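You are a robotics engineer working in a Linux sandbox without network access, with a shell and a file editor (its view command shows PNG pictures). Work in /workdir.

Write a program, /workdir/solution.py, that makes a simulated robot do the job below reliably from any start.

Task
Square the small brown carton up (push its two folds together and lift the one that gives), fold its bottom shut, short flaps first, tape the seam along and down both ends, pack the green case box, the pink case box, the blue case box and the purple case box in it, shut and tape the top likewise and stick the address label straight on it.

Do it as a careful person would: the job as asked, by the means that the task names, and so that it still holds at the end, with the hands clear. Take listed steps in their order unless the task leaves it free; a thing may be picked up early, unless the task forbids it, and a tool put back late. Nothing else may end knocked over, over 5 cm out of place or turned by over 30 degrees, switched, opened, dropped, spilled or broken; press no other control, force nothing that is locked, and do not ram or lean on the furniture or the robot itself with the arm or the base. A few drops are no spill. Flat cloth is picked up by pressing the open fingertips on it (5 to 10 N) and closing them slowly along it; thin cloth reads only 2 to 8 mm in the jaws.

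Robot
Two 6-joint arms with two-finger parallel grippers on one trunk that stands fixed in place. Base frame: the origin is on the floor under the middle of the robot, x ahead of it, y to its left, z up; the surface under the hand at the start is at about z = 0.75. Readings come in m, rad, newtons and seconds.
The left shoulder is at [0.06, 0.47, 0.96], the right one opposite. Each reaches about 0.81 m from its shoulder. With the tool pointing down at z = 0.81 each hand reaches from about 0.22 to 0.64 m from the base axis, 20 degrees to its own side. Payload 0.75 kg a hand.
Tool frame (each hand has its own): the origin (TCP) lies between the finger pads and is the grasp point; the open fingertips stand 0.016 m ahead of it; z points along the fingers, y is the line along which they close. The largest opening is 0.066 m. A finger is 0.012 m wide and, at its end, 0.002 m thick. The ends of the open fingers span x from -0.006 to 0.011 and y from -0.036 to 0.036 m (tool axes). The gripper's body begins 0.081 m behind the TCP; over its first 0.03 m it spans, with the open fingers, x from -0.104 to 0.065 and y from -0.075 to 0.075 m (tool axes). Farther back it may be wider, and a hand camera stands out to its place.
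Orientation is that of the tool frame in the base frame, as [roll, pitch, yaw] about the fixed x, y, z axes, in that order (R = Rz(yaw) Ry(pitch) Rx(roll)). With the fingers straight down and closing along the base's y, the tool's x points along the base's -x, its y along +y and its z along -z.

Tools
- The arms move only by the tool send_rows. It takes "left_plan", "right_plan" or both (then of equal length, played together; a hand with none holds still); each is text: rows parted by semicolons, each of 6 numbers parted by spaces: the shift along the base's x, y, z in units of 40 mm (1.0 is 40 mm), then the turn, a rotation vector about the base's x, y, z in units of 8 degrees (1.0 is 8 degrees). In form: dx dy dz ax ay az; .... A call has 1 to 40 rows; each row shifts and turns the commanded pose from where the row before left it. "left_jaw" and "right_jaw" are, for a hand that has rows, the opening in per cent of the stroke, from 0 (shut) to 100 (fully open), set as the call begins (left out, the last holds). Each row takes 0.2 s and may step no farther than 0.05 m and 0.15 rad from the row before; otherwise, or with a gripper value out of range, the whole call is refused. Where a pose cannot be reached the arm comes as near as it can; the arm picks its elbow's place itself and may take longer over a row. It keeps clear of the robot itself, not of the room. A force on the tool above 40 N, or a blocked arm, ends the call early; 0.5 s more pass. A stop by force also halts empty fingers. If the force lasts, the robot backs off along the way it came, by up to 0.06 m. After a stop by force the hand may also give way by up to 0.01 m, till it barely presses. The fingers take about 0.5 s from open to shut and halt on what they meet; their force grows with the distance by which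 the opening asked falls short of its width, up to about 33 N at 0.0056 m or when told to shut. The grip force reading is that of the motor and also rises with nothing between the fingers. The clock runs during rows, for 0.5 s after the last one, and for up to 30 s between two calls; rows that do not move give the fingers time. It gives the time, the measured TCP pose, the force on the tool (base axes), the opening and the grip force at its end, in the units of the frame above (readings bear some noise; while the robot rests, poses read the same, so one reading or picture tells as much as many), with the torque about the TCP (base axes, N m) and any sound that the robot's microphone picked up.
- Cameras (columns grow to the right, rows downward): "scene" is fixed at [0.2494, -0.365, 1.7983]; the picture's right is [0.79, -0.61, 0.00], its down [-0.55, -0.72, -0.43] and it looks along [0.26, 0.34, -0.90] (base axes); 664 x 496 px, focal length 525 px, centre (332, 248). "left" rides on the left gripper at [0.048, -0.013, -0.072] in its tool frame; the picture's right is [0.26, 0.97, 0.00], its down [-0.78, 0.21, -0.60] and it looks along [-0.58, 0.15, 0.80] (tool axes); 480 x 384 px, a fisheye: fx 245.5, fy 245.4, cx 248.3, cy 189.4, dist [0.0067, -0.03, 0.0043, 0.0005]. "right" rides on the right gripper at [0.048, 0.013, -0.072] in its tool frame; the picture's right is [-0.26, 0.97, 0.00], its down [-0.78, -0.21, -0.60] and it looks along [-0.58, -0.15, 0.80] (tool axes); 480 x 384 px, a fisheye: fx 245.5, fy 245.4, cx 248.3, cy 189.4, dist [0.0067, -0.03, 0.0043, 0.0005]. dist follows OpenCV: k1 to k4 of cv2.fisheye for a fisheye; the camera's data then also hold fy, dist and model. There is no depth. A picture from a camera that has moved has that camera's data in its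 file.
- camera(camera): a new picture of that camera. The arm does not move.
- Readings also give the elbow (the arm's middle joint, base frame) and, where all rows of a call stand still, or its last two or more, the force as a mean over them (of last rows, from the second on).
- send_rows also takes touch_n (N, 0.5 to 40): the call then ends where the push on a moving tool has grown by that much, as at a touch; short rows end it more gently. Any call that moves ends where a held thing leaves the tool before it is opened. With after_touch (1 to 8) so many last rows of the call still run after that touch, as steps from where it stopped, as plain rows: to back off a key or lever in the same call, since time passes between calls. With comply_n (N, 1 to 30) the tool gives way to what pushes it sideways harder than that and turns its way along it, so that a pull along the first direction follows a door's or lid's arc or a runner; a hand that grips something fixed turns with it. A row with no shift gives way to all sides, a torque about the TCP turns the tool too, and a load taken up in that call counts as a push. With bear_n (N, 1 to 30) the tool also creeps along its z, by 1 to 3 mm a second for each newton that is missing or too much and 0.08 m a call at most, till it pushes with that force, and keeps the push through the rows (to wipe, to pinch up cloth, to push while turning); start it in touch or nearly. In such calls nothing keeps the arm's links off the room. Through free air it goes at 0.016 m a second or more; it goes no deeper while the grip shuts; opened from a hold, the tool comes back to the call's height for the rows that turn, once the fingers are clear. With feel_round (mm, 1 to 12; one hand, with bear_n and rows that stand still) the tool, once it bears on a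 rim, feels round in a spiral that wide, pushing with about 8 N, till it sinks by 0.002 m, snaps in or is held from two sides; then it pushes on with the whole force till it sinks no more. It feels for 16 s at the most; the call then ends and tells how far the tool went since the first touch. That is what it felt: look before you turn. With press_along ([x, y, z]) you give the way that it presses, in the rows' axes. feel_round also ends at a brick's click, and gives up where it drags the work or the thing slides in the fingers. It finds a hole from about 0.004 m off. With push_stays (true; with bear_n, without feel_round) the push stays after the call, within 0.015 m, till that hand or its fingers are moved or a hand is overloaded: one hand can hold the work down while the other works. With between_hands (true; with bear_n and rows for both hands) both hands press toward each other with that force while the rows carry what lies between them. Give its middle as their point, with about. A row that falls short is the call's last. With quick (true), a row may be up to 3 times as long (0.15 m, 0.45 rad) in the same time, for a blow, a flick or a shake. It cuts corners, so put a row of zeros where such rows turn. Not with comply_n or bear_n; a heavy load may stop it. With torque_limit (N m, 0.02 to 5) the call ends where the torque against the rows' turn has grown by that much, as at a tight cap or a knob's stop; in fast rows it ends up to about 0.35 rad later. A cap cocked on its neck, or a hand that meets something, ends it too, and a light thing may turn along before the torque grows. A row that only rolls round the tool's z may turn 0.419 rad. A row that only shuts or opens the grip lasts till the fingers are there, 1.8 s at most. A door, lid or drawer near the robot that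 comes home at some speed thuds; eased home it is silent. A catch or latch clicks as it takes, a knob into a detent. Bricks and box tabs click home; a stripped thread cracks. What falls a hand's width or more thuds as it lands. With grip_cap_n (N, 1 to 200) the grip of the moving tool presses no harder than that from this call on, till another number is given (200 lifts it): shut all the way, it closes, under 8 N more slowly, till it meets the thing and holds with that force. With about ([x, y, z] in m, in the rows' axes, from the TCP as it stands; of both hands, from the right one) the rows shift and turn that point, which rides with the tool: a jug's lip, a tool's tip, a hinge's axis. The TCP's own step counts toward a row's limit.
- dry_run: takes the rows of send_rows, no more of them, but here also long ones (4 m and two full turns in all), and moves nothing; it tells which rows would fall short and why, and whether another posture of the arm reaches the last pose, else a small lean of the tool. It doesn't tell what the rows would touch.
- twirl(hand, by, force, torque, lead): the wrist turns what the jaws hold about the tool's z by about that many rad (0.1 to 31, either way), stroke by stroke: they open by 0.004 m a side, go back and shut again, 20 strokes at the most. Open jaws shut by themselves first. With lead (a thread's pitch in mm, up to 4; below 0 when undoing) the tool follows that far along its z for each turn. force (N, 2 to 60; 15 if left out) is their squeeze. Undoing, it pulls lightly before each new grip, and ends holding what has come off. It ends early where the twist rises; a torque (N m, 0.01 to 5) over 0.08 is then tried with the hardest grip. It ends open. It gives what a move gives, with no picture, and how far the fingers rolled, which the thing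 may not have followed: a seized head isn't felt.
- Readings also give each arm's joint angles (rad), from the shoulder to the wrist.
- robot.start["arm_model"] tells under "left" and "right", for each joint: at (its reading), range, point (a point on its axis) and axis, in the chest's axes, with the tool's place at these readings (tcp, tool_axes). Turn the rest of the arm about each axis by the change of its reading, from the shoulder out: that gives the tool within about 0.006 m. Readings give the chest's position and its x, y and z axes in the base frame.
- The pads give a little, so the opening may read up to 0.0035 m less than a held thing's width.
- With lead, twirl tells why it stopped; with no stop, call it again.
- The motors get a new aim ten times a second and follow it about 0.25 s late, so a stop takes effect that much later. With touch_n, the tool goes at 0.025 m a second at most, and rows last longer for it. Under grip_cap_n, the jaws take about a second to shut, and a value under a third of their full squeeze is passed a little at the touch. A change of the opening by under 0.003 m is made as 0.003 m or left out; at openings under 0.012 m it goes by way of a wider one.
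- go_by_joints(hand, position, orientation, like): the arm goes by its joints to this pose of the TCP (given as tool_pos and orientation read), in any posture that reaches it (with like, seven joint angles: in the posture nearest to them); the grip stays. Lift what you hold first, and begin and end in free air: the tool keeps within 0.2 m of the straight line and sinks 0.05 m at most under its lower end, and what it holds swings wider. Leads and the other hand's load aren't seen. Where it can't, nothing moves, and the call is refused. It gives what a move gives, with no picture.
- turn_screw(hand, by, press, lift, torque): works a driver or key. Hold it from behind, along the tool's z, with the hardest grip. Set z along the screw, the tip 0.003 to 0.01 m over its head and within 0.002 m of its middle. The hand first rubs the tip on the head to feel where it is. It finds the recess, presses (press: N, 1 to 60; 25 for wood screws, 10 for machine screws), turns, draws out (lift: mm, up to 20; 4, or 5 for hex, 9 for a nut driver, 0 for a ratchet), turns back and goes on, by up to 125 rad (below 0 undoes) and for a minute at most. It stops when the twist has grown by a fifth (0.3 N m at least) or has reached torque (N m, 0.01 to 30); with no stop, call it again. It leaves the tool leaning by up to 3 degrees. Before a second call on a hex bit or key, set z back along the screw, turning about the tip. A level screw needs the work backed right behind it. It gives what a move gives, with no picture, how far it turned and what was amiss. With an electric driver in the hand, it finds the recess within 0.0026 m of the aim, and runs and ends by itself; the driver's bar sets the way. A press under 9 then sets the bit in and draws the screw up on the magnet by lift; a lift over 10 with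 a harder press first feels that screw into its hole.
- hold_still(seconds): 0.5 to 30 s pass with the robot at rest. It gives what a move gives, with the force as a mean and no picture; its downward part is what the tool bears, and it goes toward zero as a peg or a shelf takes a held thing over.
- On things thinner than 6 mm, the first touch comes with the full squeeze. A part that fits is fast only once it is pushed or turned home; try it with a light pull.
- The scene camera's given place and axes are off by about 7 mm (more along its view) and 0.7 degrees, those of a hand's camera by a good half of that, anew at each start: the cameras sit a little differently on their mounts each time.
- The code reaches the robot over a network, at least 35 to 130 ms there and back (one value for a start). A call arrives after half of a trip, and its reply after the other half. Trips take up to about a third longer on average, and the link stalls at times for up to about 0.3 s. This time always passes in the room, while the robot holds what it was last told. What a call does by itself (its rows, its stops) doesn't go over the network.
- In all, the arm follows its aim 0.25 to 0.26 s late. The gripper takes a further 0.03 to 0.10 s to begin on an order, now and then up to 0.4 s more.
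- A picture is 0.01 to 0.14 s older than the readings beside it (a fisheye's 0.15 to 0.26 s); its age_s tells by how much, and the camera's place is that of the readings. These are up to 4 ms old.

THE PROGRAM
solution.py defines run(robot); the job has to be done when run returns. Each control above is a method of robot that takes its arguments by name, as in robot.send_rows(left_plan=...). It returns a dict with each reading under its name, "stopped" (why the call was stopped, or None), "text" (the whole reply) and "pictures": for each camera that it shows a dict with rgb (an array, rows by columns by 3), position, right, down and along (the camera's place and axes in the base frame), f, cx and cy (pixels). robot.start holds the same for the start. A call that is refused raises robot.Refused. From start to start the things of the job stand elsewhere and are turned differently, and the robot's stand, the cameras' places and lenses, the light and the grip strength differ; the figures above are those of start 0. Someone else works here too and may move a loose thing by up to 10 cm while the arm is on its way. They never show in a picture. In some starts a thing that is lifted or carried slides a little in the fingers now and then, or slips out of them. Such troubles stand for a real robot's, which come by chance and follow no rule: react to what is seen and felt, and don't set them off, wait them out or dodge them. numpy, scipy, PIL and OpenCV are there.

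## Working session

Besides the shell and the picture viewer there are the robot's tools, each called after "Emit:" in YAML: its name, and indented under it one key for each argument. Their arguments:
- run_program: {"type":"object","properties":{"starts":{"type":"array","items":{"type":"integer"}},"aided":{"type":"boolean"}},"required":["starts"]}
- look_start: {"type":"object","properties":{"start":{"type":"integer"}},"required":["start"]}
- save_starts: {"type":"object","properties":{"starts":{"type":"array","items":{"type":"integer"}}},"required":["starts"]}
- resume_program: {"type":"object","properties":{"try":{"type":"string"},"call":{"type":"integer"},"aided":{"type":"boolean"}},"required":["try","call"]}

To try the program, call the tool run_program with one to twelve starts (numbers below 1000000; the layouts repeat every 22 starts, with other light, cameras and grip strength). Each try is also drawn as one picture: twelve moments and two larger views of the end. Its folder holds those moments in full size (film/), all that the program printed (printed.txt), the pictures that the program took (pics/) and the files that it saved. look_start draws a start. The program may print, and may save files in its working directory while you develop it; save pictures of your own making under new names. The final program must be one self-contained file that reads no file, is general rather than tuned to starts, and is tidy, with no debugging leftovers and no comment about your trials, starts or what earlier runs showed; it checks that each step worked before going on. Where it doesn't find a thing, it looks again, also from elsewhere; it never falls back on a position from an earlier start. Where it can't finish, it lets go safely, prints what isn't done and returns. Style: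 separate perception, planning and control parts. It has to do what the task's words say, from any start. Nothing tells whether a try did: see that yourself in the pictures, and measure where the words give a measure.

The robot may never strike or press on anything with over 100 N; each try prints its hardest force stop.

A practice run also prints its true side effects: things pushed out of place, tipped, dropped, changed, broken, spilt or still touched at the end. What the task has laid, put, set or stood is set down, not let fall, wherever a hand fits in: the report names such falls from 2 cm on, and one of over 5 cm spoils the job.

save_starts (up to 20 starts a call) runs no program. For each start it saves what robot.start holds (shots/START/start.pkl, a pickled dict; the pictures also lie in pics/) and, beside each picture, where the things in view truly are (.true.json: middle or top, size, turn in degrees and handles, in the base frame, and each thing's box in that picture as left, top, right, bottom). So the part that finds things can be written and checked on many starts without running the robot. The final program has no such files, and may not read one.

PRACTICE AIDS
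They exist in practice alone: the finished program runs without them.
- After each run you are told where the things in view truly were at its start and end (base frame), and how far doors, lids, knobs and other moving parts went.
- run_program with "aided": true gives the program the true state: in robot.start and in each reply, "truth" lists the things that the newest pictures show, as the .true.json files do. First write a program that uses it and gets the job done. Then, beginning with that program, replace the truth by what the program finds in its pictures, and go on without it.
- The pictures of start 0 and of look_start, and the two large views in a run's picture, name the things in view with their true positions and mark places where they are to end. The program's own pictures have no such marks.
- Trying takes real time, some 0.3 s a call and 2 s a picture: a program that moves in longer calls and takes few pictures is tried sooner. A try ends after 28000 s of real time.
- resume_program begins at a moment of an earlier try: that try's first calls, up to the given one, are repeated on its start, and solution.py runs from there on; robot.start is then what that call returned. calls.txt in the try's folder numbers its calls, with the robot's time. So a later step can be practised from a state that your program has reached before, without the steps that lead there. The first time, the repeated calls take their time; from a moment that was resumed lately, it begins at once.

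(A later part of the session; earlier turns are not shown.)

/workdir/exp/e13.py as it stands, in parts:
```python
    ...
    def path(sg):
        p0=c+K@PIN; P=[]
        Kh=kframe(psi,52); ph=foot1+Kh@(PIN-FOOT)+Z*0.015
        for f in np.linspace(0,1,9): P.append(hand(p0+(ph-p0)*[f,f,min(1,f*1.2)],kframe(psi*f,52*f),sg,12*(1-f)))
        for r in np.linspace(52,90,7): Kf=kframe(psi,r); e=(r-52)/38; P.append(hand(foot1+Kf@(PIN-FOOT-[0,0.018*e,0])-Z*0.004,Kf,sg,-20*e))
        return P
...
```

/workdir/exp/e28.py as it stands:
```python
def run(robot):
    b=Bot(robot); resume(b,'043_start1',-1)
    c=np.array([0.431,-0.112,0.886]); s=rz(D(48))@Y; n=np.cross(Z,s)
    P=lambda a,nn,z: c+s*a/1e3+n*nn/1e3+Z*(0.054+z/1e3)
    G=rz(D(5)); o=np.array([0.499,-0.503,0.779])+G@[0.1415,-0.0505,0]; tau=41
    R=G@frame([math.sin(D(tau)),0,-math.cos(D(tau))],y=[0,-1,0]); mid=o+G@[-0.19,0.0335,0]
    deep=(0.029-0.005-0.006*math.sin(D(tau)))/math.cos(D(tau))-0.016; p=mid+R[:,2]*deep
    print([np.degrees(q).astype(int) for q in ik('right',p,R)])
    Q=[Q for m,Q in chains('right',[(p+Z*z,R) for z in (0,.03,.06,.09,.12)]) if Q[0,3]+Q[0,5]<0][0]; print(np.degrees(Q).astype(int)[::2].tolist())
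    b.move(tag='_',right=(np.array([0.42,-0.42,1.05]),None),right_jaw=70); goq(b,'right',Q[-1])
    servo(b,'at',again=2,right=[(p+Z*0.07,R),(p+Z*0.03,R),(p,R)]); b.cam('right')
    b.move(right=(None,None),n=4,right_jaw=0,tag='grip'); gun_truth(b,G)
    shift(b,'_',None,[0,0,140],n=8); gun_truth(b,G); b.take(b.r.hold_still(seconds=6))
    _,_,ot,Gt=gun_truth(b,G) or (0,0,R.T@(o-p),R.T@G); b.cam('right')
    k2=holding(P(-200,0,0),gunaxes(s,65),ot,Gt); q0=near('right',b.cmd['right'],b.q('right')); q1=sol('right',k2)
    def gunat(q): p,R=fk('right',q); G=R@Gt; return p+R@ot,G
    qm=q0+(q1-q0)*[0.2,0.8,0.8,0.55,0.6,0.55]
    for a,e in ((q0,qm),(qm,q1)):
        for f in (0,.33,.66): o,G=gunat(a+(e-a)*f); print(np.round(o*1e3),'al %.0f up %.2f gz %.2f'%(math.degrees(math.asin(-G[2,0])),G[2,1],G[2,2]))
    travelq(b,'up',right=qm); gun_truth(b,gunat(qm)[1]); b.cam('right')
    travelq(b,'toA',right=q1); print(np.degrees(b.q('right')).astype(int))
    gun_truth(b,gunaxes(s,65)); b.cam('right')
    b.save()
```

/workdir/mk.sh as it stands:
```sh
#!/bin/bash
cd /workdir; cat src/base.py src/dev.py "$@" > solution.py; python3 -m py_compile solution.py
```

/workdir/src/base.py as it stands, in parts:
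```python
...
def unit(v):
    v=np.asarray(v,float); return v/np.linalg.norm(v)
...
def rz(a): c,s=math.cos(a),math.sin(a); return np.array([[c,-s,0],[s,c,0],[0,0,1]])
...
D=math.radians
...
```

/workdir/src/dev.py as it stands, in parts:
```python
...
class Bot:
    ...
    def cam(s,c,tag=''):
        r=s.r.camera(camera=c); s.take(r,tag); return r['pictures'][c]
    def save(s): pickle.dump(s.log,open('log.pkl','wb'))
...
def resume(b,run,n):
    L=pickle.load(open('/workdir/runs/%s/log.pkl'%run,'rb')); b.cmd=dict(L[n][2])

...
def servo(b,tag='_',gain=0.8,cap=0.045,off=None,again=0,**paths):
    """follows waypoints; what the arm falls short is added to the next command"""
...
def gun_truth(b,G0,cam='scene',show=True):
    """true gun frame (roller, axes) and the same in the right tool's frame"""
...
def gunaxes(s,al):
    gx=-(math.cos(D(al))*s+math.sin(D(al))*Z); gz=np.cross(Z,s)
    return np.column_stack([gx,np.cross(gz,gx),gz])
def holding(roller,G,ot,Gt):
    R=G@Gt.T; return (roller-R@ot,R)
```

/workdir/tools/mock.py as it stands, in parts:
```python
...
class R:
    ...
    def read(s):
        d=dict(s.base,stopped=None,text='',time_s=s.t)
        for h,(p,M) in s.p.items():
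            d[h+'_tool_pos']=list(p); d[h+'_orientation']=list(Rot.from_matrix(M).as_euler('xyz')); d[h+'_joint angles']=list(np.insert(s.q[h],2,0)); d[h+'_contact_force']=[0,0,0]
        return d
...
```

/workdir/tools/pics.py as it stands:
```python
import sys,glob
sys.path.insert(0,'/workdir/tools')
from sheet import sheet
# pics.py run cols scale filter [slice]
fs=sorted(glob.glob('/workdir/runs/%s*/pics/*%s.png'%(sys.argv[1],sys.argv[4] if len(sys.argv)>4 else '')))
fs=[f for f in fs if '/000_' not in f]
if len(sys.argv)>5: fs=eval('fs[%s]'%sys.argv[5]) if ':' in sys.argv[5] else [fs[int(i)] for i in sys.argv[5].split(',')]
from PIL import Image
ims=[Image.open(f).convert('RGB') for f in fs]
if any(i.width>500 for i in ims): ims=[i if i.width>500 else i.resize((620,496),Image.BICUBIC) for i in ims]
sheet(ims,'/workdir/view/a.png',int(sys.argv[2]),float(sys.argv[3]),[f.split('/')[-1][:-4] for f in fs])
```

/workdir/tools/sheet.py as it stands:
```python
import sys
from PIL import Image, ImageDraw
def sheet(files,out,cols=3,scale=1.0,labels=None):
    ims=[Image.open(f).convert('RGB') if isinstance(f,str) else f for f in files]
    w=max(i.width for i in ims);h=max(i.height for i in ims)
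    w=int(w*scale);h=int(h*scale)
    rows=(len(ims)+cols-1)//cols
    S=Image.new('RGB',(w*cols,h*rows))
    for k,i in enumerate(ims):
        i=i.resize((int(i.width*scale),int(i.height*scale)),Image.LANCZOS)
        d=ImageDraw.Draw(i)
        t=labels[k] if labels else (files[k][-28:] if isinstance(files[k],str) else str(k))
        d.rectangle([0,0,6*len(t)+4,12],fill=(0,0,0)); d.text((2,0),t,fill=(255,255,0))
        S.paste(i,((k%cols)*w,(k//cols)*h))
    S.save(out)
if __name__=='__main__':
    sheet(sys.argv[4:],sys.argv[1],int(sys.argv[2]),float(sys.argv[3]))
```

```bash
cd /workdir && sed -i 's/qm=q0+(q1-q0)\*\[0.2,0.8,0.8,0.55,0.6,0.55\]/qm=q0+(q1-q0)*[0.1,0.4,0.4,0.55,0.75,0]; qm[5]=D(-90)-qm[3]/' exp/e28.py && ./mk.sh exp/e28.py; python3 tools/mock.py 043 -1 2>&1| cut -c1-130 | tail -12
```

```text
   gun not seen []
[ 644. -541.  919.] al -0 up 0.00 gz 1.00
[ 658. -668.  988.] al -9 up 0.31 gz 0.94
[ 606. -764.  993.] al -4 up 0.64 gz 0.77
[ 529. -784.  939.] al 15 up 0.79 gz 0.55
[ 589. -643.  926.] al 30 up 0.78 gz 0.37
[ 614. -460.  922.] al 47 up 0.66 gz 0.18
up     #16 t15 | R 531 -612 1009 e(0 0 0) r(0 0 0) F(0 0 0) g46.1 
   gun not seen []
toA    #19 t19 | R 550 -208 1120 e(0 0 0) r(0 0 0) F(0 0 0) g46.1 
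[ 28   6  85   0  34 -31]
   gun not seen []
```

Emit:
resume_program:
  try: "043_start1"
  call: 126
  aided: true

```text
start 1: the program ran to its end; ended at 206 s after 21 calls; force stops 0; side effects: order carton back bottom is still touched; order carton front bottom is still touched; order gun is still touched; picture: runs/044_start1/film.png
truly, at the start (base frame, m): green case box middle [0.346, 0.102, 0.769], turned -41.0 degrees; small brown carton inside top [0.435, -0.085, 0.838], turned -90.0 degrees; pink case box middle [0.376, 0.24, 0.769], turned 170.0 degrees; blue case box middle [0.487, 0.139, 0.769], turned 90.0 degrees; purple case box middle [0.692, -0.273, 0.769], turned -83.0 degrees; address label middle [0.625, 0.16, 0.825], turned -90.0 degrees; small brown carton back bottom flap middle [0.386, -0.255, 0.762], turned to 0.0 degrees (shut 90.0, open 0.0); small brown carton front bottom flap middle [0.386, -0.085, 0.752], turned to 0.0 degrees (shut 90.0, open 0.0); small brown carton back wall middle [0.48, -0.255, 0.762], turned to 178.0 degrees (shut 90.0, open 0.0); small brown carton left bottom flap middle [0.39, -0.05, 0.759], turned to 0.0 degrees (shut 90.0, open 0.0); small brown carton left wall middle [0.48, -0.05, 0.759], turned to 2.0 degrees (shut 90.0, open 0.0); small brown carton back top flap middle [0.574, -0.255, 0.762], turned to 0.0 degrees (shut 90.0, open 0.0); small brown carton front top flap middle [0.574, -0.085, 0.752], turned to 0.0 degrees (shut 90.0, open 0.0); small brown carton left top flap middle [0.57, -0.05, 0.759], turned to 0.0 degrees (shut 90.0, open 0.0); red tape gun middle [0.499, -0.503, 0.779], turned 5.0 degrees; label feeder middle [0.651, 0.16, 0.787], turned -90.0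 degrees
truly, at the end (base frame, m): small brown carton middle [0.375, -0.176, 0.886], turned -42.0 degrees; green case box middle [0.346, 0.102, 0.769], turned -41.0 degrees; small brown carton inside top [0.433, -0.112, 0.93], turned -42.0 degrees; pink case box middle [0.376, 0.24, 0.769], turned 170.0 degrees; blue case box middle [0.487, 0.139, 0.769], turned 90.0 degrees; purple case box middle [0.692, -0.273, 0.769], turned -83.0 degrees; address label middle [0.625, 0.16, 0.825], turned -90.0 degrees; small brown carton left bottom flap middle [0.374, -0.057, 0.932], turned to 90.1 degrees (shut 90.0, open 0.0); red tape gun middle [0.587, -0.227, 1.082], turned -13.0 degrees; small brown carton front bottom flap middle [0.404, -0.144, 0.937], turned to 90.1 degrees (shut 90.0, open 0.0); small brown carton left wall middle [0.342, -0.029, 0.886], turned to 91.0 degrees (shut 90.0, open 0.0); small brown carton back bottom flap middle [0.46, -0.077, 0.936], turned to 90.3 degrees (shut 90.0, open 0.0); small brown carton right bottom flap middle [0.49, -0.164, 0.932], turned to 90.3 degrees (shut 90.0, open 0.0); small brown carton back wall middle [0.489, -0.045, 0.885], turned to 89.0 degrees (shut 90.0, open 0.0); small brown carton left top flap middle [0.342, -0.03, 0.796], turned to 1.3 degrees (shut 90.0, open 0.0); small brown carton front top flap middle [0.376, -0.175, 0.793], turned to 2.8 degrees (shut 90.0, open 0.0)
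truly, parts that move: small brown carton back bottom flap turns from 90 (shut) to 0 (open) degrees: 0 at the start, -2.2 to 90.3 on the way, 90.3 at the end; small brown carton front bottom flap turns from 90 (shut) to 0 (open) degrees: 0 at the start, -2.9 to 90.3 on the way, 90.1 at the end; small brown carton back wall turns from 90 (shut) to 0 (open) degrees: 178 at the start, 88.9 to 178 on the way, 89 at the end; small brown carton left bottom flap turns from 90 (shut) to 0 (open) degrees: 0 at the start, 0 to 135.4 on the way, 90.1 at the end; small brown carton left wall turns from 90 (shut) to 0 (open) degrees: 2 at the start, 2 to 91.1 on the way, 91 at the end; small brown carton back top flap turns from 90 (shut) to 0 (open) degrees: 0 at the start, 0 to 17.2 on the way, 17.2 at the end; small brown carton front top flap turns from 90 (shut) to 0 (open) degrees: 0 at the start, -2.6 to 7.9 on the way, 2.8 at the end; small brown carton left top flap turns from 90 (shut) to 0 (open) degrees: 0 at the start, -0.5 to 1.9 on the way, 1.3 at the end
[array([-13,  25, 136, 149,  24,  14]), array([ -13,   25,  136,  -30,  -24, -165])]
[[-13, 25, 136, -30, -24, -165], [-13, 12, 136, -54, -14, -140], [-13, 1, 134, -109, -12, -84]]
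at     #7 t187 | R err(-2 0 -2) off(3 0 5) F(-2 -1 1) g46
grip   #9 t188 | R 458 -523 770 e(-2 1 -4) r(0 1 1) F(-4 1 3) g22.0 
   gun roller [ 644 -557  780] al -0 tilt 1 | in tool [143  51 112] swing -49 nod 3 roll -1 []
   gun roller [ 644 -559  902] al 2 tilt 5 | in tool [152  51 109] swing -49 nod 3 roll -5 []
   gun roller [ 646 -559  900] al 3 tilt 4 | in tool [148  52 114] swing -48 nod 3 roll -3 []
[ 651. -560.  928.] al 0 up -0.05 gz 1.00
[ 653. -689.  991.] al -8 up 0.27 gz 0.95
[ 596. -778.  992.] al -2 up 0.61 gz 0.79
[ 520. -791.  938.] al 17 up 0.77 gz 0.57
[ 586. -647.  927.] al 31 up 0.77 gz 0.38
[ 613. -462.  923.] al 48 up 0.65 gz 0.18
up     #16 t202 | R 540 -586 1005 e(4 29 -13) r(3 0 2) F(-9 16 -3) g22.0 
   gun roller [ 584 -730  891] al 28 tilt 68 | in tool [ 99  45 154] swing -33 nod 3 roll 4 []
toA    #19 t206 | R 556 -209 1110 e(-1 -1 -19) r(-1 2 0) F(-10 -6 -10) g21.6 
[ 30   8  84 -11  35 -21]
   gun roller [ 619 -210  936] al 62 tilt 103 | in tool [ 98  40 151] swing -33 nod 3 roll 2 []
```

```bash
cd /workdir
tail -1 runs/044_start1/calls.txt; python3 tools/pics.py 044 4 0.6 right; cat > exp/e29.py <<'EOF'
def run(robot):
    b=Bot(robot); resume(b,'044_start1',-1)
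    c=np.array([0.433,-0.111,0.886]); s=rz(D(48))@Y; n=np.cross(Z,s)
    P=lambda a,nn,z: c+s*a/1e3+n*nn/1e3+Z*(0.053+z/1e3)
    _,_,ot,Gt=gun_truth(b,gunaxes(s,65))
    gp=lambda a,z,al: holding(P(a,0,z),gunaxes(s,al),ot,Gt)
    off={}
    def go(a,z,al,tag,**k):
        servo(b,tag,off=off,right=gp(a,z,al),**k); g=gun_truth(b,gunaxes(s,al))
        if g: print('      a,n,z',np.round([(g[0]-P(0,0,0))@e*1e3 for e in (s,n,Z)]))
        return g
    g=go(-175,-45,78,'pre',again=1)
    if g: o,G,ot,Gt=g
    go(-150,-45,78,'near',again=1); b.cam('right')
    for a,z,al in ((-132,-45,78),(-118,-45,78),(-118,-25,76),(-118,-5,70),(-112,2,62),(-100,0,55),(-70,0,50),(-40,0,50)):
        go(a,z,al,'go',gain=0,v=0.01)
    b.cam('right')
    b.save()
EOF
./mk.sh exp/e29.py; python3 tools/mock.py 044 -1 2>&1| grep '!!\|rror'
```

```text
147 206.4 s camera
```

View /workdir/view/a.png

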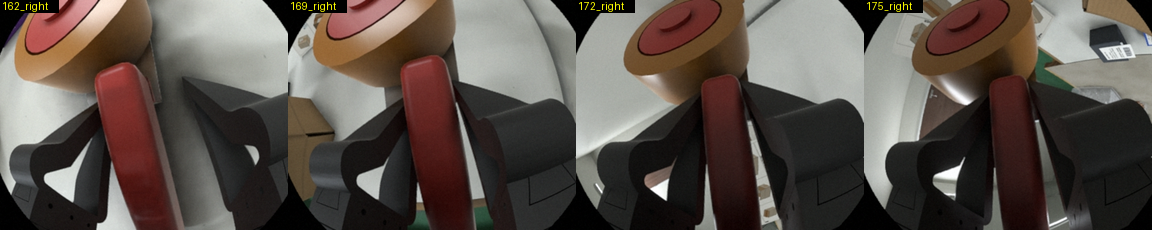

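Emit:
resume_program:
  try: "044_start1"
  call: 147
  aided: true

```text
start 1: the program ran to its end; ended at 221 s after 25 calls; force stops 0; side effects: order carton back bottom is still touched; order carton front bottom is still touched; order gun is still touched; picture: runs/045_start1/film.png
truly, at the start (base frame, m): green case box middle [0.346, 0.102, 0.769], turned -41.0 degrees; small brown carton inside top [0.435, -0.085, 0.838], turned -90.0 degrees; pink case box middle [0.376, 0.24, 0.769], turned 170.0 degrees; blue case box middle [0.487, 0.139, 0.769], turned 90.0 degrees; purple case box middle [0.692, -0.273, 0.769], turned -83.0 degrees; address label middle [0.625, 0.16, 0.825], turned -90.0 degrees; small brown carton back bottom flap middle [0.386, -0.255, 0.762], turned to 0.0 degrees (shut 90.0, open 0.0); small brown carton front bottom flap middle [0.386, -0.085, 0.752], turned to 0.0 degrees (shut 90.0, open 0.0); small brown carton back wall middle [0.48, -0.255, 0.762], turned to 178.0 degrees (shut 90.0, open 0.0); small brown carton left bottom flap middle [0.39, -0.05, 0.759], turned to 0.0 degrees (shut 90.0, open 0.0); small brown carton left wall middle [0.48, -0.05, 0.759], turned to 2.0 degrees (shut 90.0, open 0.0); small brown carton back top flap middle [0.574, -0.255, 0.762], turned to 0.0 degrees (shut 90.0, open 0.0); small brown carton front top flap middle [0.574, -0.085, 0.752], turned to 0.0 degrees (shut 90.0, open 0.0); small brown carton left top flap middle [0.57, -0.05, 0.759], turned to 0.0 degrees (shut 90.0, open 0.0); red tape gun middle [0.499, -0.503, 0.779], turned 5.0 degrees; label feeder middle [0.651, 0.16, 0.787], turned -90.0 degrees
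truly, at the end (base frame, m): small brown carton middle [0.375, -0.176, 0.886], turned -42.0 degrees; green case box middle [0.346, 0.102, 0.769], turned -41.0 degrees; small brown carton inside top [0.433, -0.112, 0.93], turned -42.0 degrees; pink case box middle [0.376, 0.24, 0.769], turned 170.0 degrees; blue case box middle [0.487, 0.139, 0.769], turned 90.0 degrees; purple case box middle [0.692, -0.273, 0.769], turned -83.0 degrees; address label middle [0.625, 0.16, 0.825], turned -90.0 degrees; small brown carton left bottom flap middle [0.374, -0.057, 0.932], turned to 90.1 degrees (shut 90.0, open 0.0); red tape gun middle [0.42, -0.11, 1.093], turned -42.0 degrees; small brown carton front bottom flap middle [0.404, -0.144, 0.937], turned to 90.1 degrees (shut 90.0, open 0.0); small brown carton left wall middle [0.341, -0.029, 0.886], turned to 91.0 degrees (shut 90.0, open 0.0); small brown carton back bottom flap middle [0.46, -0.077, 0.936], turned to 90.3 degrees (shut 90.0, open 0.0); small brown carton right bottom flap middle [0.49, -0.164, 0.932], turned to 90.3 degrees (shut 90.0, open 0.0); small brown carton back wall middle [0.489, -0.045, 0.885], turned to 89.0 degrees (shut 90.0, open 0.0); small brown carton right wall middle [0.522, -0.192, 0.886], turned to 91.0 degrees (shut 90.0, open 0.0); label feeder middle [0.651, 0.16, 0.787], turned -90.0 degrees
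truly, parts that move: small brown carton back bottom flap turns from 90 (shut) to 0 (open) degrees: 0 at the start, 0 to 90.3 on the way, 90.3 at the end; small brown carton front bottom flap turns from 90 (shut) to 0 (open) degrees: 0 at the start, 0 to 90.1 on the way, 90.1 at the end; small brown carton back wall turns from 90 (shut) to 0 (open) degrees: 178 at the start, 89 to 178 on the way, 89 at the end; small brown carton left bottom flap turns from 90 (shut) to 0 (open) degrees: 0 at the start, 0 to 90.1 on the way, 90.1 at the end; small brown carton left wall turns from 90 (shut) to 0 (open) degrees: 2 at the start, 2 to 91 on the way, 91 at the end; small brown carton back top flap turns from 90 (shut) to 0 (open) degrees: 0 at the start, 0 to 0 on the way, 0 at the end; small brown carton front top flap turns from 90 (shut) to 0 (open) degrees: 0 at the start, 0 to 3.9 on the way, 2.8 at the end; small brown carton left top flap turns from 90 (shut) to 0 (open) degrees: 0 at the start, 0 to 0 on the way, 0 at the end
   gun roller [ 622 -206  939] al 62 tilt 104 | in tool [ 93  38 153] swing -32 nod 3 roll 3 []
pre    #3 t208 | R err(-1 1 -10) off(3 -1 21) F(-10 -4 -9) g22
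   gun roller [ 556 -225  886] al 79 tilt 89 | in tool [ 90  42 152] swing -32 nod 3 roll 3 []
      a,n,z [-167.    2.  -53.]
near   #6 t210 | R err(2 0 -3) off(-4 -2 31) F(14 8 0) g22
   gun roller [ 546 -212  891] al 78 tilt 90 | in tool [ 90  42 153] swing -32 nod 4 roll 3 []
      a,n,z [-151.   -1.  -48.]
go     #9 t211 | R err(2 0 1) off(-4 -2 31) F(13 7 1) g22
   gun roller [ 534 -201  895] al 78 tilt 90 | in tool [ 91  41 152] swing -32 nod 3 roll 2 []
      a,n,z [-135.   -1.  -44.]
go     #11 t212 | R err(6 -5 1) off(-4 -2 31) F(15 5 0) g22
   gun roller [ 533 -202  895] al 75 tilt 90 | in tool [ 91  38 153] swing -32 nod 2 roll 3 []
      a,n,z [-135.    1.  -44.]
go     #13 t214 | R err(5 -6 -5) off(-4 -2 31) F(3 -3 -11) g22
   gun roller [ 529 -205  908] al 73 tilt 89 | in tool [ 92  38 154] swing -32 nod 2 roll 3 []
      a,n,z [-134.    5.  -31.]
go     #15 t215 | R err(6 -3 -4) off(-4 -2 31) F(3 -2 -10) g22
   gun roller [ 533 -204  930] al 66 tilt 89 | in tool [ 93  36 155] swing -32 nod 1 roll 3 []
      a,n,z [-136.    2.   -9.]
go     #17 t216 | R err(2 1 6) off(-4 -2 31) F(11 9 2) g22
   gun roller [ 527 -194  948] al 58 tilt 90 | in tool [ 95  36 155] swing -32 nod 1 roll 3 []
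      a,n,z [-126.   -2.    9.]
go     #19 t218 | R err(-1 5 12) off(-4 -2 31) F(6 6 0) g22
   gun roller [ 512 -180  951] al 53 tilt 90 | in tool [ 98  36 154] swing -33 nod 2 roll 2 []
      a,n,z [-105.   -1.   12.]
go     #21 t219 | R err(-4 0 22) off(-4 -2 31) F(2 1 0) g22
   gun roller [ 490 -163  960] al 48 tilt 91 | in tool [ 99  37 155] swing -33 nod 2 roll 2 []
      a,n,z [-77.   1.  21.]
go     #23 t221 | R err(-6 -3 15) off(-4 -2 31) F(-4 -12 -8) g22
   gun roller [ 464 -150  955] al 47 tilt 90 | in tool [100  36 154] swing -34 nod 2 roll 2 []
      a,n,z [-49.   8.  16.]
```

```bash
cd /workdir && python3 - <<'EOF'
import glob
from PIL import Image
import sys; sys.path.insert(0,'tools')
from sheet import sheet
fs=sorted(glob.glob('runs/045_start1/pics/*scene.png'))
ims=[Image.open(f).convert('RGB').crop((270,180,530,380)).resize((520,400),Image.BICUBIC) for f in fs[-6:]]
sheet(ims,'view/a.png',3,1.0,[f[-13:] for f in fs[-6:]])
import pickle
L=pickle.load(open('runs/045_start1/log.pkl','rb'))
for t,r,c in L:
    if r.get('sound'): print(t,r['sound'])
print(L[-3][1]['text'][-600:])
print([t['name'] for t in L[-2][1]['truth']])
EOF
```

```text
6, 0.0, 1.513, -1.599, 0.293, 1.7]
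left_elbow: [0.1431, 0.2809, 1.1849]
right_tool_pos: [0.3873, -0.0814, 1.1113]
right_orientation: [-2.29, 0.382, -1.848]
right_contact_force: [-3.5, -11.6, -8.4]
right_moment: [0.28, 0.26, 0.18]
right_finger_gap: 0.0216
right_finger_force: 31.8
right_joint angles: [1.154, 0.202, 0.0, 1.396, -0.867, 1.199, 0.222]
right_elbow: [0.1079, -0.361, 1.242]
right joints allow a turn about the tool's z of: [2.793, -3.142]
chest position: [-0.0001, 0.0001, 0.9601]
chest axes: [[1.0, 0.0, 0.0001], [0.0, 1.0, 0.0], [-0.0001, 0.0, 1.0]]
stops so far: 2, the hardest at 40 N
['small brown carton', 'green case box', 'small brown carton inside', 'pink case box', 'blue case box', 'purple case box', 'address label', 'small brown carton left bottom flap', 'red tape gun', 'small brown carton front bottom flap', 'small brown carton left wall', 'small brown carton back bottom flap', 'small brown carton right bottom flap', 'small brown carton back wall', 'small brown carton right wall', 'small brown carton right top flap']
```

View /workdir/view/a.png

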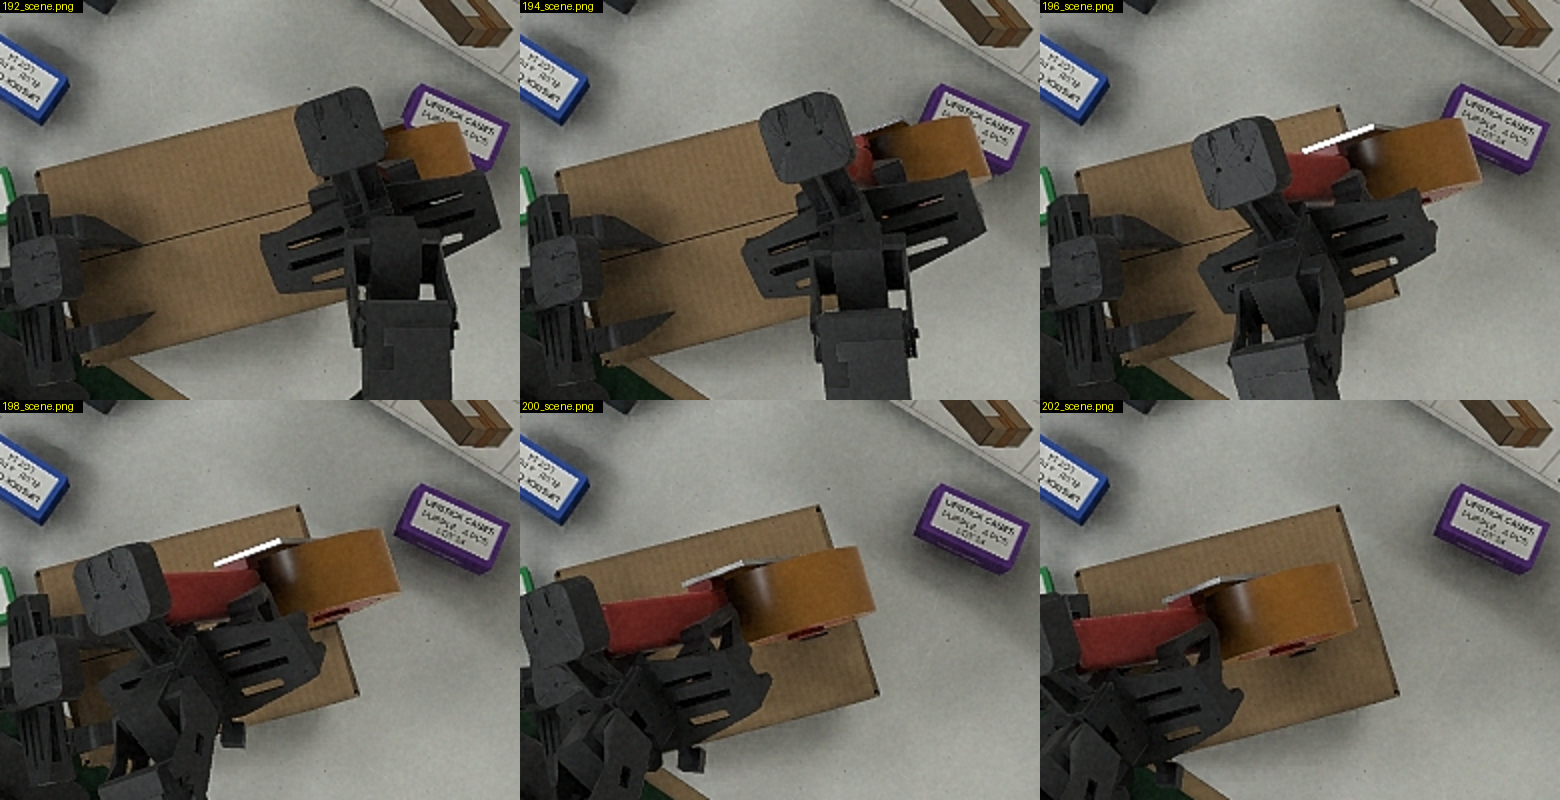

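```bash
cd /workdir && ls runs/008_start1/pics | grep png | tr '\n' ' '; python3 tools/pics.py 008 4 0.8 ''
```

```text
000_left.png 000_right.png 000_scene.png 005_scene.png 007_scene.png 010_scene.png 013_scene.png 
```

View /workdir/view/a.png

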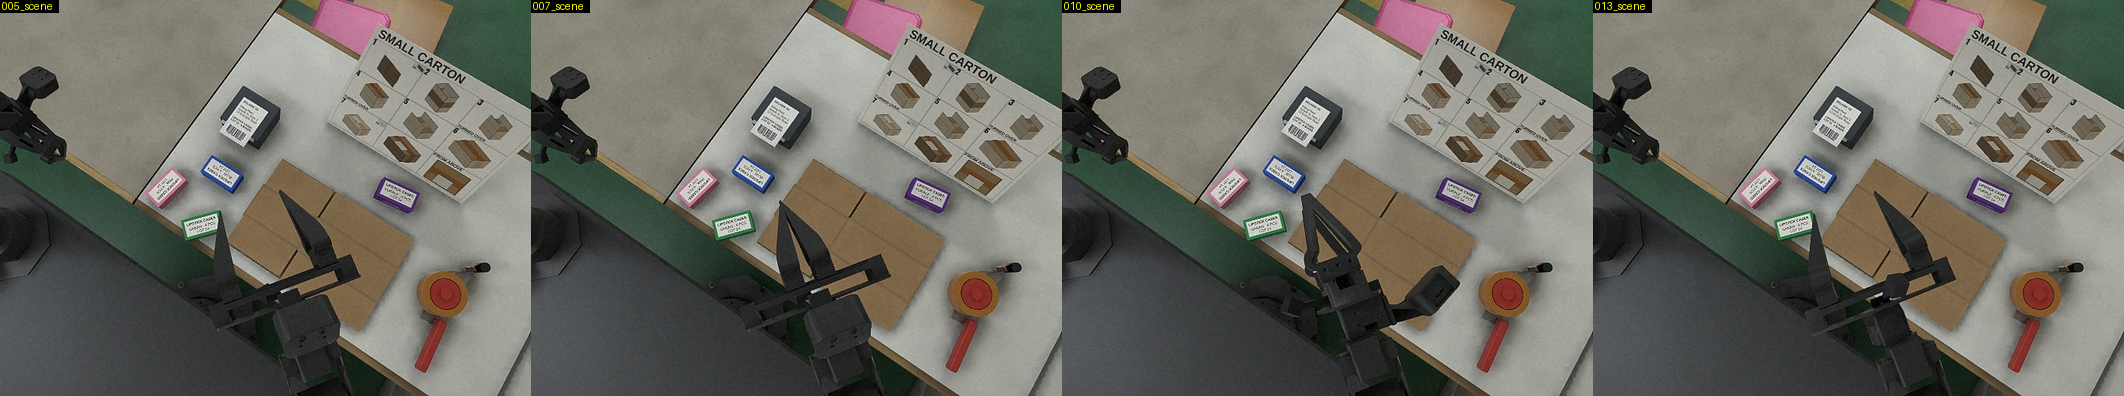

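```bash
cd /workdir && cat > /tmp/g.py <<'EOF'
exec(open('/workdir/tools/T.py').read())
# pictures of early runs in which the lying gun's roller, or the leaflet, is close to a hand camera
G=rz(D(5)); o=np.array([0.499,-0.503,0.779])+G@[0.1415,-0.0505,0]
for tgt,name in ((o,'roller'),(np.array([0.85,-0.25,0.85]),'leaflet')):
  r=[]
  for f in glob.glob('/workdir/runs/0[01]*_start1/pics/*right.png')+glob.glob('/workdir/runs/0[01]*_start1/pics/*left.png'):
    d=json.load(open(f[:-4]+'.json')); v=np.array(tgt)-d['position']; r.append((np.linalg.norm(v),math.degrees(math.acos(unit(v)@unit(d['along']))),f))
  for x in sorted([x for x in r if x[1]<42])[:6]: print(name,'%.2f %.0f'%x[:2],x[2][14:])
EOF
python3 /tmp/g.py
```

```text
roller 0.16 16 003_start1/pics/018_right.png
roller 0.18 13 003_start1/pics/011_right.png
roller 0.19 13 003_start1/pics/014_right.png
roller 0.22 39 003_start1/pics/020_right.png
roller 0.23 5 003_start1/pics/009_right.png
roller 0.25 37 009_start1/pics/025_right.png
leaflet 0.30 22 003_start1/pics/027_right.png
leaflet 0.43 35 004_start1/pics/035_right.png
leaflet 0.45 37 013_start1/pics/098_right.png
leaflet 0.45 40 003_start1/pics/018_right.png
leaflet 0.50 36 013_start1/pics/187_right.png
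leaflet 0.51 39 007_start1/pics/080_left.png
```

```bash
cd /workdir && python3 - <<'EOF'
import sys; sys.path.insert(0,'tools')
from sheet import sheet
from PIL import Image
p='runs/003_start1/pics/%s_right.png'
ims=[Image.open(p%k).convert('RGB').crop((90,40,390,280)).resize((750,600),Image.BICUBIC) for k in ('018','011','014')]+[Image.open(p%'027').convert('RGB').crop((40,0,440,320)).resize((750,600),Image.BICUBIC)]
sheet(ims,'view/a.png',2,1.0,['018','011','014','027'])
EOF
```

```text
(no output)
```

View /workdir/view/a.png

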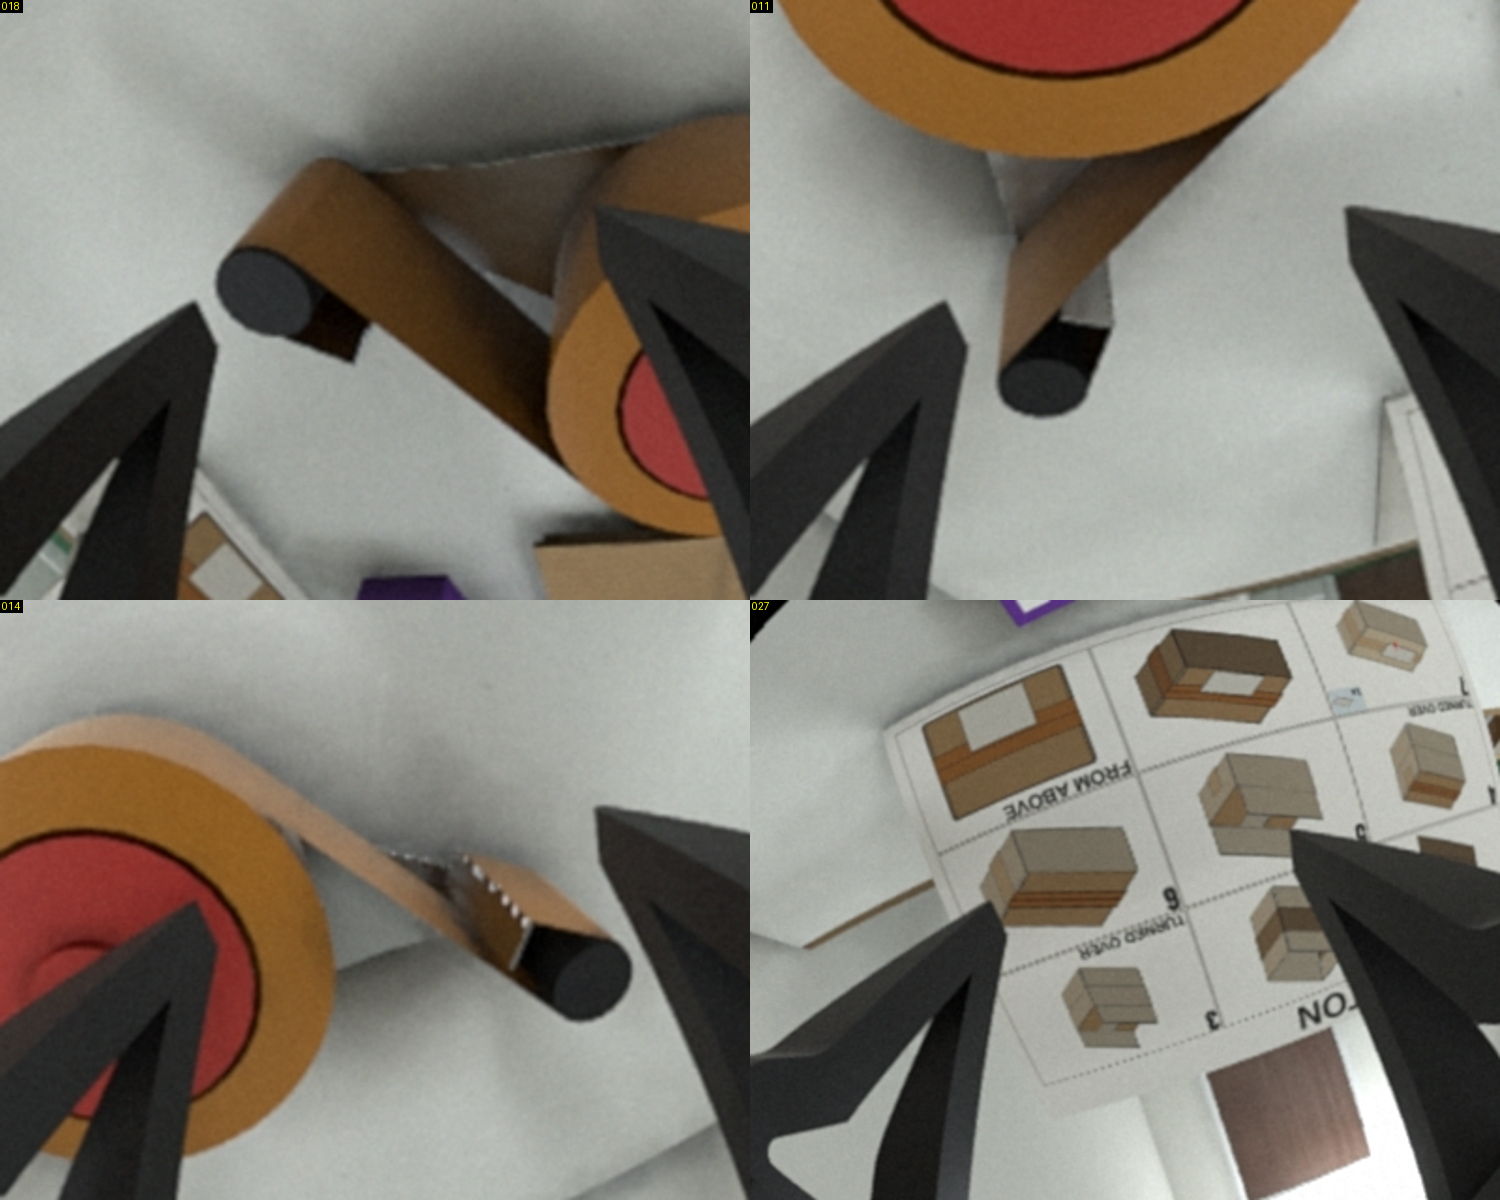

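```bash
cd /workdir && python3 - <<'EOF'
s=open('exp/e29.py').read()
i=s.index("    for a,z,al in ((-132")
s=s[:i]+'''    for a,z,al in ((-120,-45,82),(-95,-45,86),(-95,-45,86),(-95,-25,82),(-100,-8,74),(-105,-8,64),(-100,-25,56),(-80,-30,54),(-60,-30,54),(-40,-30,54)):
        go(a,z,al,'go',gain=0,v=0.01)
    go(-40,40,54,'lift',gain=0,v=0.01); go(-40,80,40,'lift',gain=0,v=0.01)
    b.cam('right')
    b.save()
'''
open('exp/e29.py','w').write(s)
EOF
./mk.sh exp/e29.py; python3 tools/mock.py 044 -1 2>&1| grep '!!\|rror'
cat > tools/crop.py <<'EOF'
# crop.py RUN cam x0 y0 x1 y1 zoom cols slice
import glob,sys; sys.path.insert(0,'/workdir/tools')
from PIL import Image
from sheet import sheet
a=sys.argv; fs=sorted(glob.glob('/workdir/runs/%s*/pics/*%s.png'%(a[1],a[2]))); fs=eval('fs[%s]'%a[9]) if ':' in a[9] else [fs[int(i)] for i in a[9].split(',')]
B=tuple(map(int,a[3:7])); z=float(a[7])
sheet([Image.open(f).convert('RGB').crop(B).resize((int((B[2]-B[0])*z),int((B[3]-B[1])*z)),Image.BICUBIC) for f in fs],'/workdir/view/a.png',int(a[8]),1.0,[f.split('/')[-1][:-4] for f in fs])
EOF
```

```text
(no output)
```

Emit:
resume_program:
  try: "044_start1"
  call: 147
  aided: true

```text
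start 1: the program ran to its end; ended at 226 s after 33 calls; force stops 0; side effects: order carton back bottom is still touched; order carton front bottom is still touched; order gun is still touched; picture: runs/046_start1/film.png
truly, at the start (base frame, m): green case box middle [0.346, 0.102, 0.769], turned -41.0 degrees; small brown carton inside top [0.435, -0.085, 0.838], turned -90.0 degrees; pink case box middle [0.376, 0.24, 0.769], turned 170.0 degrees; blue case box middle [0.487, 0.139, 0.769], turned 90.0 degrees; purple case box middle [0.692, -0.273, 0.769], turned -83.0 degrees; address label middle [0.625, 0.16, 0.825], turned -90.0 degrees; small brown carton back bottom flap middle [0.386, -0.255, 0.762], turned to 0.0 degrees (shut 90.0, open 0.0); small brown carton front bottom flap middle [0.386, -0.085, 0.752], turned to 0.0 degrees (shut 90.0, open 0.0); small brown carton back wall middle [0.48, -0.255, 0.762], turned to 178.0 degrees (shut 90.0, open 0.0); small brown carton left bottom flap middle [0.39, -0.05, 0.759], turned to 0.0 degrees (shut 90.0, open 0.0); small brown carton left wall middle [0.48, -0.05, 0.759], turned to 2.0 degrees (shut 90.0, open 0.0); small brown carton back top flap middle [0.574, -0.255, 0.762], turned to 0.0 degrees (shut 90.0, open 0.0); small brown carton front top flap middle [0.574, -0.085, 0.752], turned to 0.0 degrees (shut 90.0, open 0.0); small brown carton left top flap middle [0.57, -0.05, 0.759], turned to 0.0 degrees (shut 90.0, open 0.0); red tape gun middle [0.499, -0.503, 0.779], turned 5.0 degrees; label feeder middle [0.651, 0.16, 0.787], turned -90.0 degrees
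truly, at the end (base frame, m): small brown carton middle [0.375, -0.176, 0.886], turned -42.0 degrees; green case box middle [0.346, 0.102, 0.769], turned -41.0 degrees; small brown carton inside top [0.434, -0.111, 0.93], turned -42.0 degrees; pink case box middle [0.376, 0.24, 0.769], turned 170.0 degrees; blue case box middle [0.487, 0.139, 0.769], turned 90.0 degrees; purple case box middle [0.692, -0.273, 0.769], turned -83.0 degrees; address label middle [0.625, 0.16, 0.825], turned -90.0 degrees; small brown carton left bottom flap middle [0.375, -0.057, 0.932], turned to 90.1 degrees (shut 90.0, open 0.0); red tape gun middle [0.406, -0.092, 1.161], turned -43.0 degrees; small brown carton front bottom flap middle [0.404, -0.143, 0.937], turned to 90.1 degrees (shut 90.0, open 0.0); small brown carton left wall middle [0.342, -0.028, 0.886], turned to 91.0 degrees (shut 90.0, open 0.0); small brown carton back bottom flap middle [0.461, -0.076, 0.936], turned to 90.3 degrees (shut 90.0, open 0.0); small brown carton right bottom flap middle [0.49, -0.163, 0.932], turned to 90.3 degrees (shut 90.0, open 0.0); small brown carton back wall middle [0.489, -0.045, 0.885], turned to 89.0 degrees (shut 90.0, open 0.0); small brown carton right wall middle [0.523, -0.192, 0.886], turned to 91.0 degrees (shut 90.0, open 0.0); label feeder middle [0.651, 0.16, 0.787], turned -90.0 degrees
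truly, parts that move: small brown carton back bottom flap turns from 90 (shut) to 0 (open) degrees: 0 at the start, 0 to 90.3 on the way, 90.3 at the end; small brown carton front bottom flap turns from 90 (shut) to 0 (open) degrees: 0 at the start, 0 to 90.1 on the way, 90.1 at the end; small brown carton back wall turns from 90 (shut) to 0 (open) degrees: 178 at the start, 89 to 178 on the way, 89 at the end; small brown carton left bottom flap turns from 90 (shut) to 0 (open) degrees: 0 at the start, 0 to 90.1 on the way, 90.1 at the end; small brown carton left wall turns from 90 (shut) to 0 (open) degrees: 2 at the start, 2 to 91 on the way, 91 at the end; small brown carton back top flap turns from 90 (shut) to 0 (open) degrees: 0 at the start, 0 to 0 on the way, 0 at the end; small brown carton front top flap turns from 90 (shut) to 0 (open) degrees: 0 at the start, 0 to 0 on the way, 0 at the end; small brown carton left top flap turns from 90 (shut) to 0 (open) degrees: 0 at the start, 0 to 0 on the way, 0 at the end
 1 []
      a,n,z [-168.    2.  -52.]
near   #6 t210 | R err(2 0 -2) off(-4 -2 31) F(14 7 2) g22
   gun roller [ 548 -214  891] al 77 tilt 90 | in tool [ 90  40 153] swing -32 nod 3 roll 2 []
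      a,n,z [-154.   -1.  -48.]
go     #9 t211 | R err(4 -5 -3) off(-4 -2 31) F(5 -1 -9) g22
   gun roller [ 531 -205  890] al 79 tilt 89 | in tool [ 92  38 153] swing -32 nod 2 roll 3 []
      a,n,z [-136.    5.  -49.]
go     #11 t212 | R err(7 -8 -3) off(-4 -2 31) F(4 -2 -10) g23
   gun roller [ 531 -206  890] al 76 tilt 89 | in tool [ 94  20 156] swing -32 nod -4 roll 1 []
      a,n,z [-137.    5.  -49.]
go     #13 t213 | R err(7 -9 -2) off(-4 -2 31) F(9 -1 -7) g23
   gun roller [ 531 -206  890] al 76 tilt 89 | in tool [ 94  21 156] swing -32 nod -4 roll 1 []
      a,n,z [-136.    5.  -49.]
go     #15 t214 | R err(9 -9 -5) off(-4 -2 31) F(5 -3 -10) g23
   gun roller [ 531 -206  908] al 73 tilt 89 | in tool [ 94  21 156] swing -32 nod -4 roll 2 []
      a,n,z [-136.    5.  -31.]
go     #17 t216 | R err(8 -5 -2) off(-4 -2 31) F(10 3 -5) g23
   gun roller [ 532 -203  930] al 65 tilt 89 | in tool [ 96  22 156] swing -33 nod -3 roll 2 []
      a,n,z [-135.    2.   -9.]
go     #19 t217 | R err(5 2 4) off(-4 -2 31) F(11 9 2) g22
   gun roller [ 533 -199  939] al 56 tilt 90 | in tool [ 97  22 157] swing -33 nod -3 roll 3 []
      a,n,z [-133.   -2.    0.]
go     #21 t218 | R err(6 -4 9) off(-4 -2 31) F(10 7 0) g22
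   gun roller [ 532 -204  931] al 47 tilt 90 | in tool [ 99  22 158] swing -33 nod -3 roll 2 []
      a,n,z [-135.    3.   -8.]
go     #23 t220 | R err(9 -9 21) off(-4 -2 31) F(10 6 5) g23
   gun roller [ 526 -200  943] al 42 tilt 90 | in tool [102  21 158] swing -34 nod -4 roll 2 []
      a,n,z [-128.    4.    4.]
go     #25 t221 | R err(7 -9 25) off(-4 -2 31) F(3 -12 3) g23
   gun roller [ 512 -187  950] al 41 tilt 90 | in tool [103  20 157] swing -34 nod -4 roll 2 []
      a,n,z [-110.    3.   11.]
go     #27 t222 | R err(15 -23 29) off(-4 -2 31) F(2 -23 -3) g22
   gun roller [ 500 -186  951] al 43 tilt 91 | in tool [103  21 157] swing -34 nod -4 roll 2 []
      a,n,z [-100.   12.   12.]
lift   #29 t224 | R err(-3 -2 18) off(-4 -2 31) F(-5 -12 -12) g22
   gun roller [ 468 -147  994] al 52 tilt 91 | in tool [100  38 156] swing -33 nod 2 roll 1 []
      a,n,z [-50.   3.  55.]
lift   #31 t226 | R err(-5 1 17) off(-4 -2 31) F(-3 -11 -10) g22
   gun roller [ 465 -146 1034] al 38 tilt 91 | in tool [102  38 156] swing -34 nod 2 roll 1 []
      a,n,z [-47.   5.  95.]
```

```bash
cd /workdir && python3 tools/crop.py 046 scene 290 170 530 370 2.2 3 -3:
```

```text
(no output)
```

View /workdir/view/a.png

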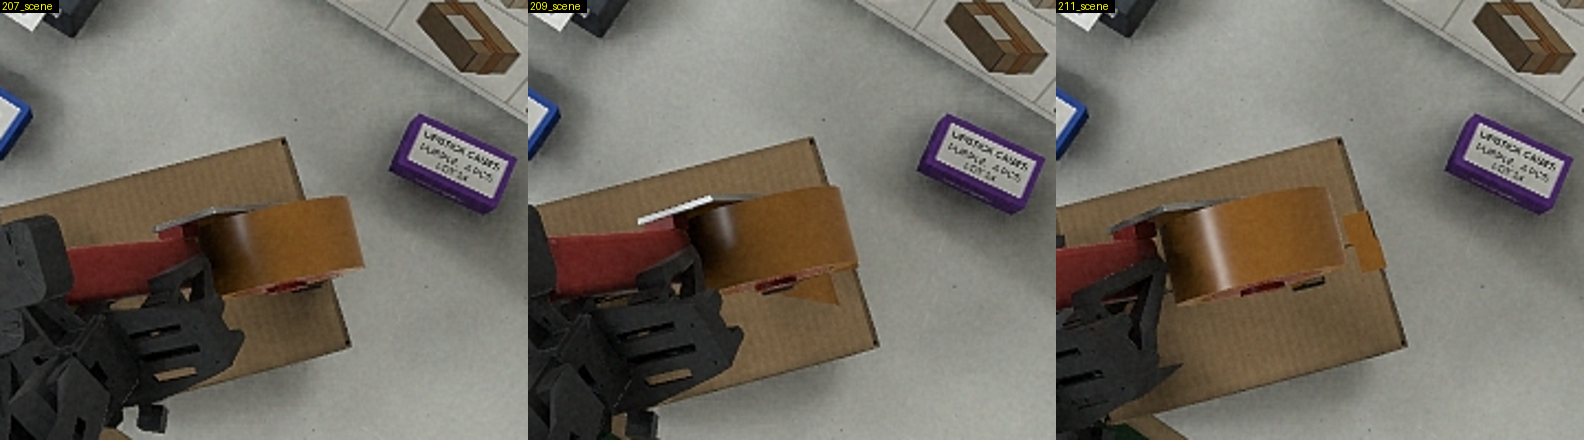

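```bash
cd /workdir && python3 tools/crop.py 046 scene 400 225 470 315 7 3 -3: ; python3 - <<'EOF'
import pickle,re
L=pickle.load(open('runs/046_start1/log.pkl','rb'))
keys=set()
for i,(t,r,c) in enumerate(L):
    for l in r['text'].split('\n'):
        if not re.match(r'(left|right)[_ ]|chest|time_s|stops so',l): keys.add(l[:150])
print([k for k in keys if 'png' not in k][:12]); print(set(k for t,r,c in L for k in r))
EOF
```

```text
['taken', 'heard: rip', 'heard: snap']
{'heard', 'stopped', 'right_elbow', 'chest position', 'left_finger_gap', 'right_finger_gap', 'right_moment', 'truth', 'left_orientation', 'left_contact_force', 'text', "right joints allow a turn about the tool's z of", 'left_joint angles', 'right_mean force', 'chest axes', 'stops so far', 'taken', 'right_joint angles', 'right_contact_force', 'left_tool_pos', 'time_s', 'right_tool_pos', 'arm_model', 'pictures', 'left_mean force', 'left_elbow', 'right_orientation', 'left_moment', 'right_finger_force', 'left_finger_force'}
```

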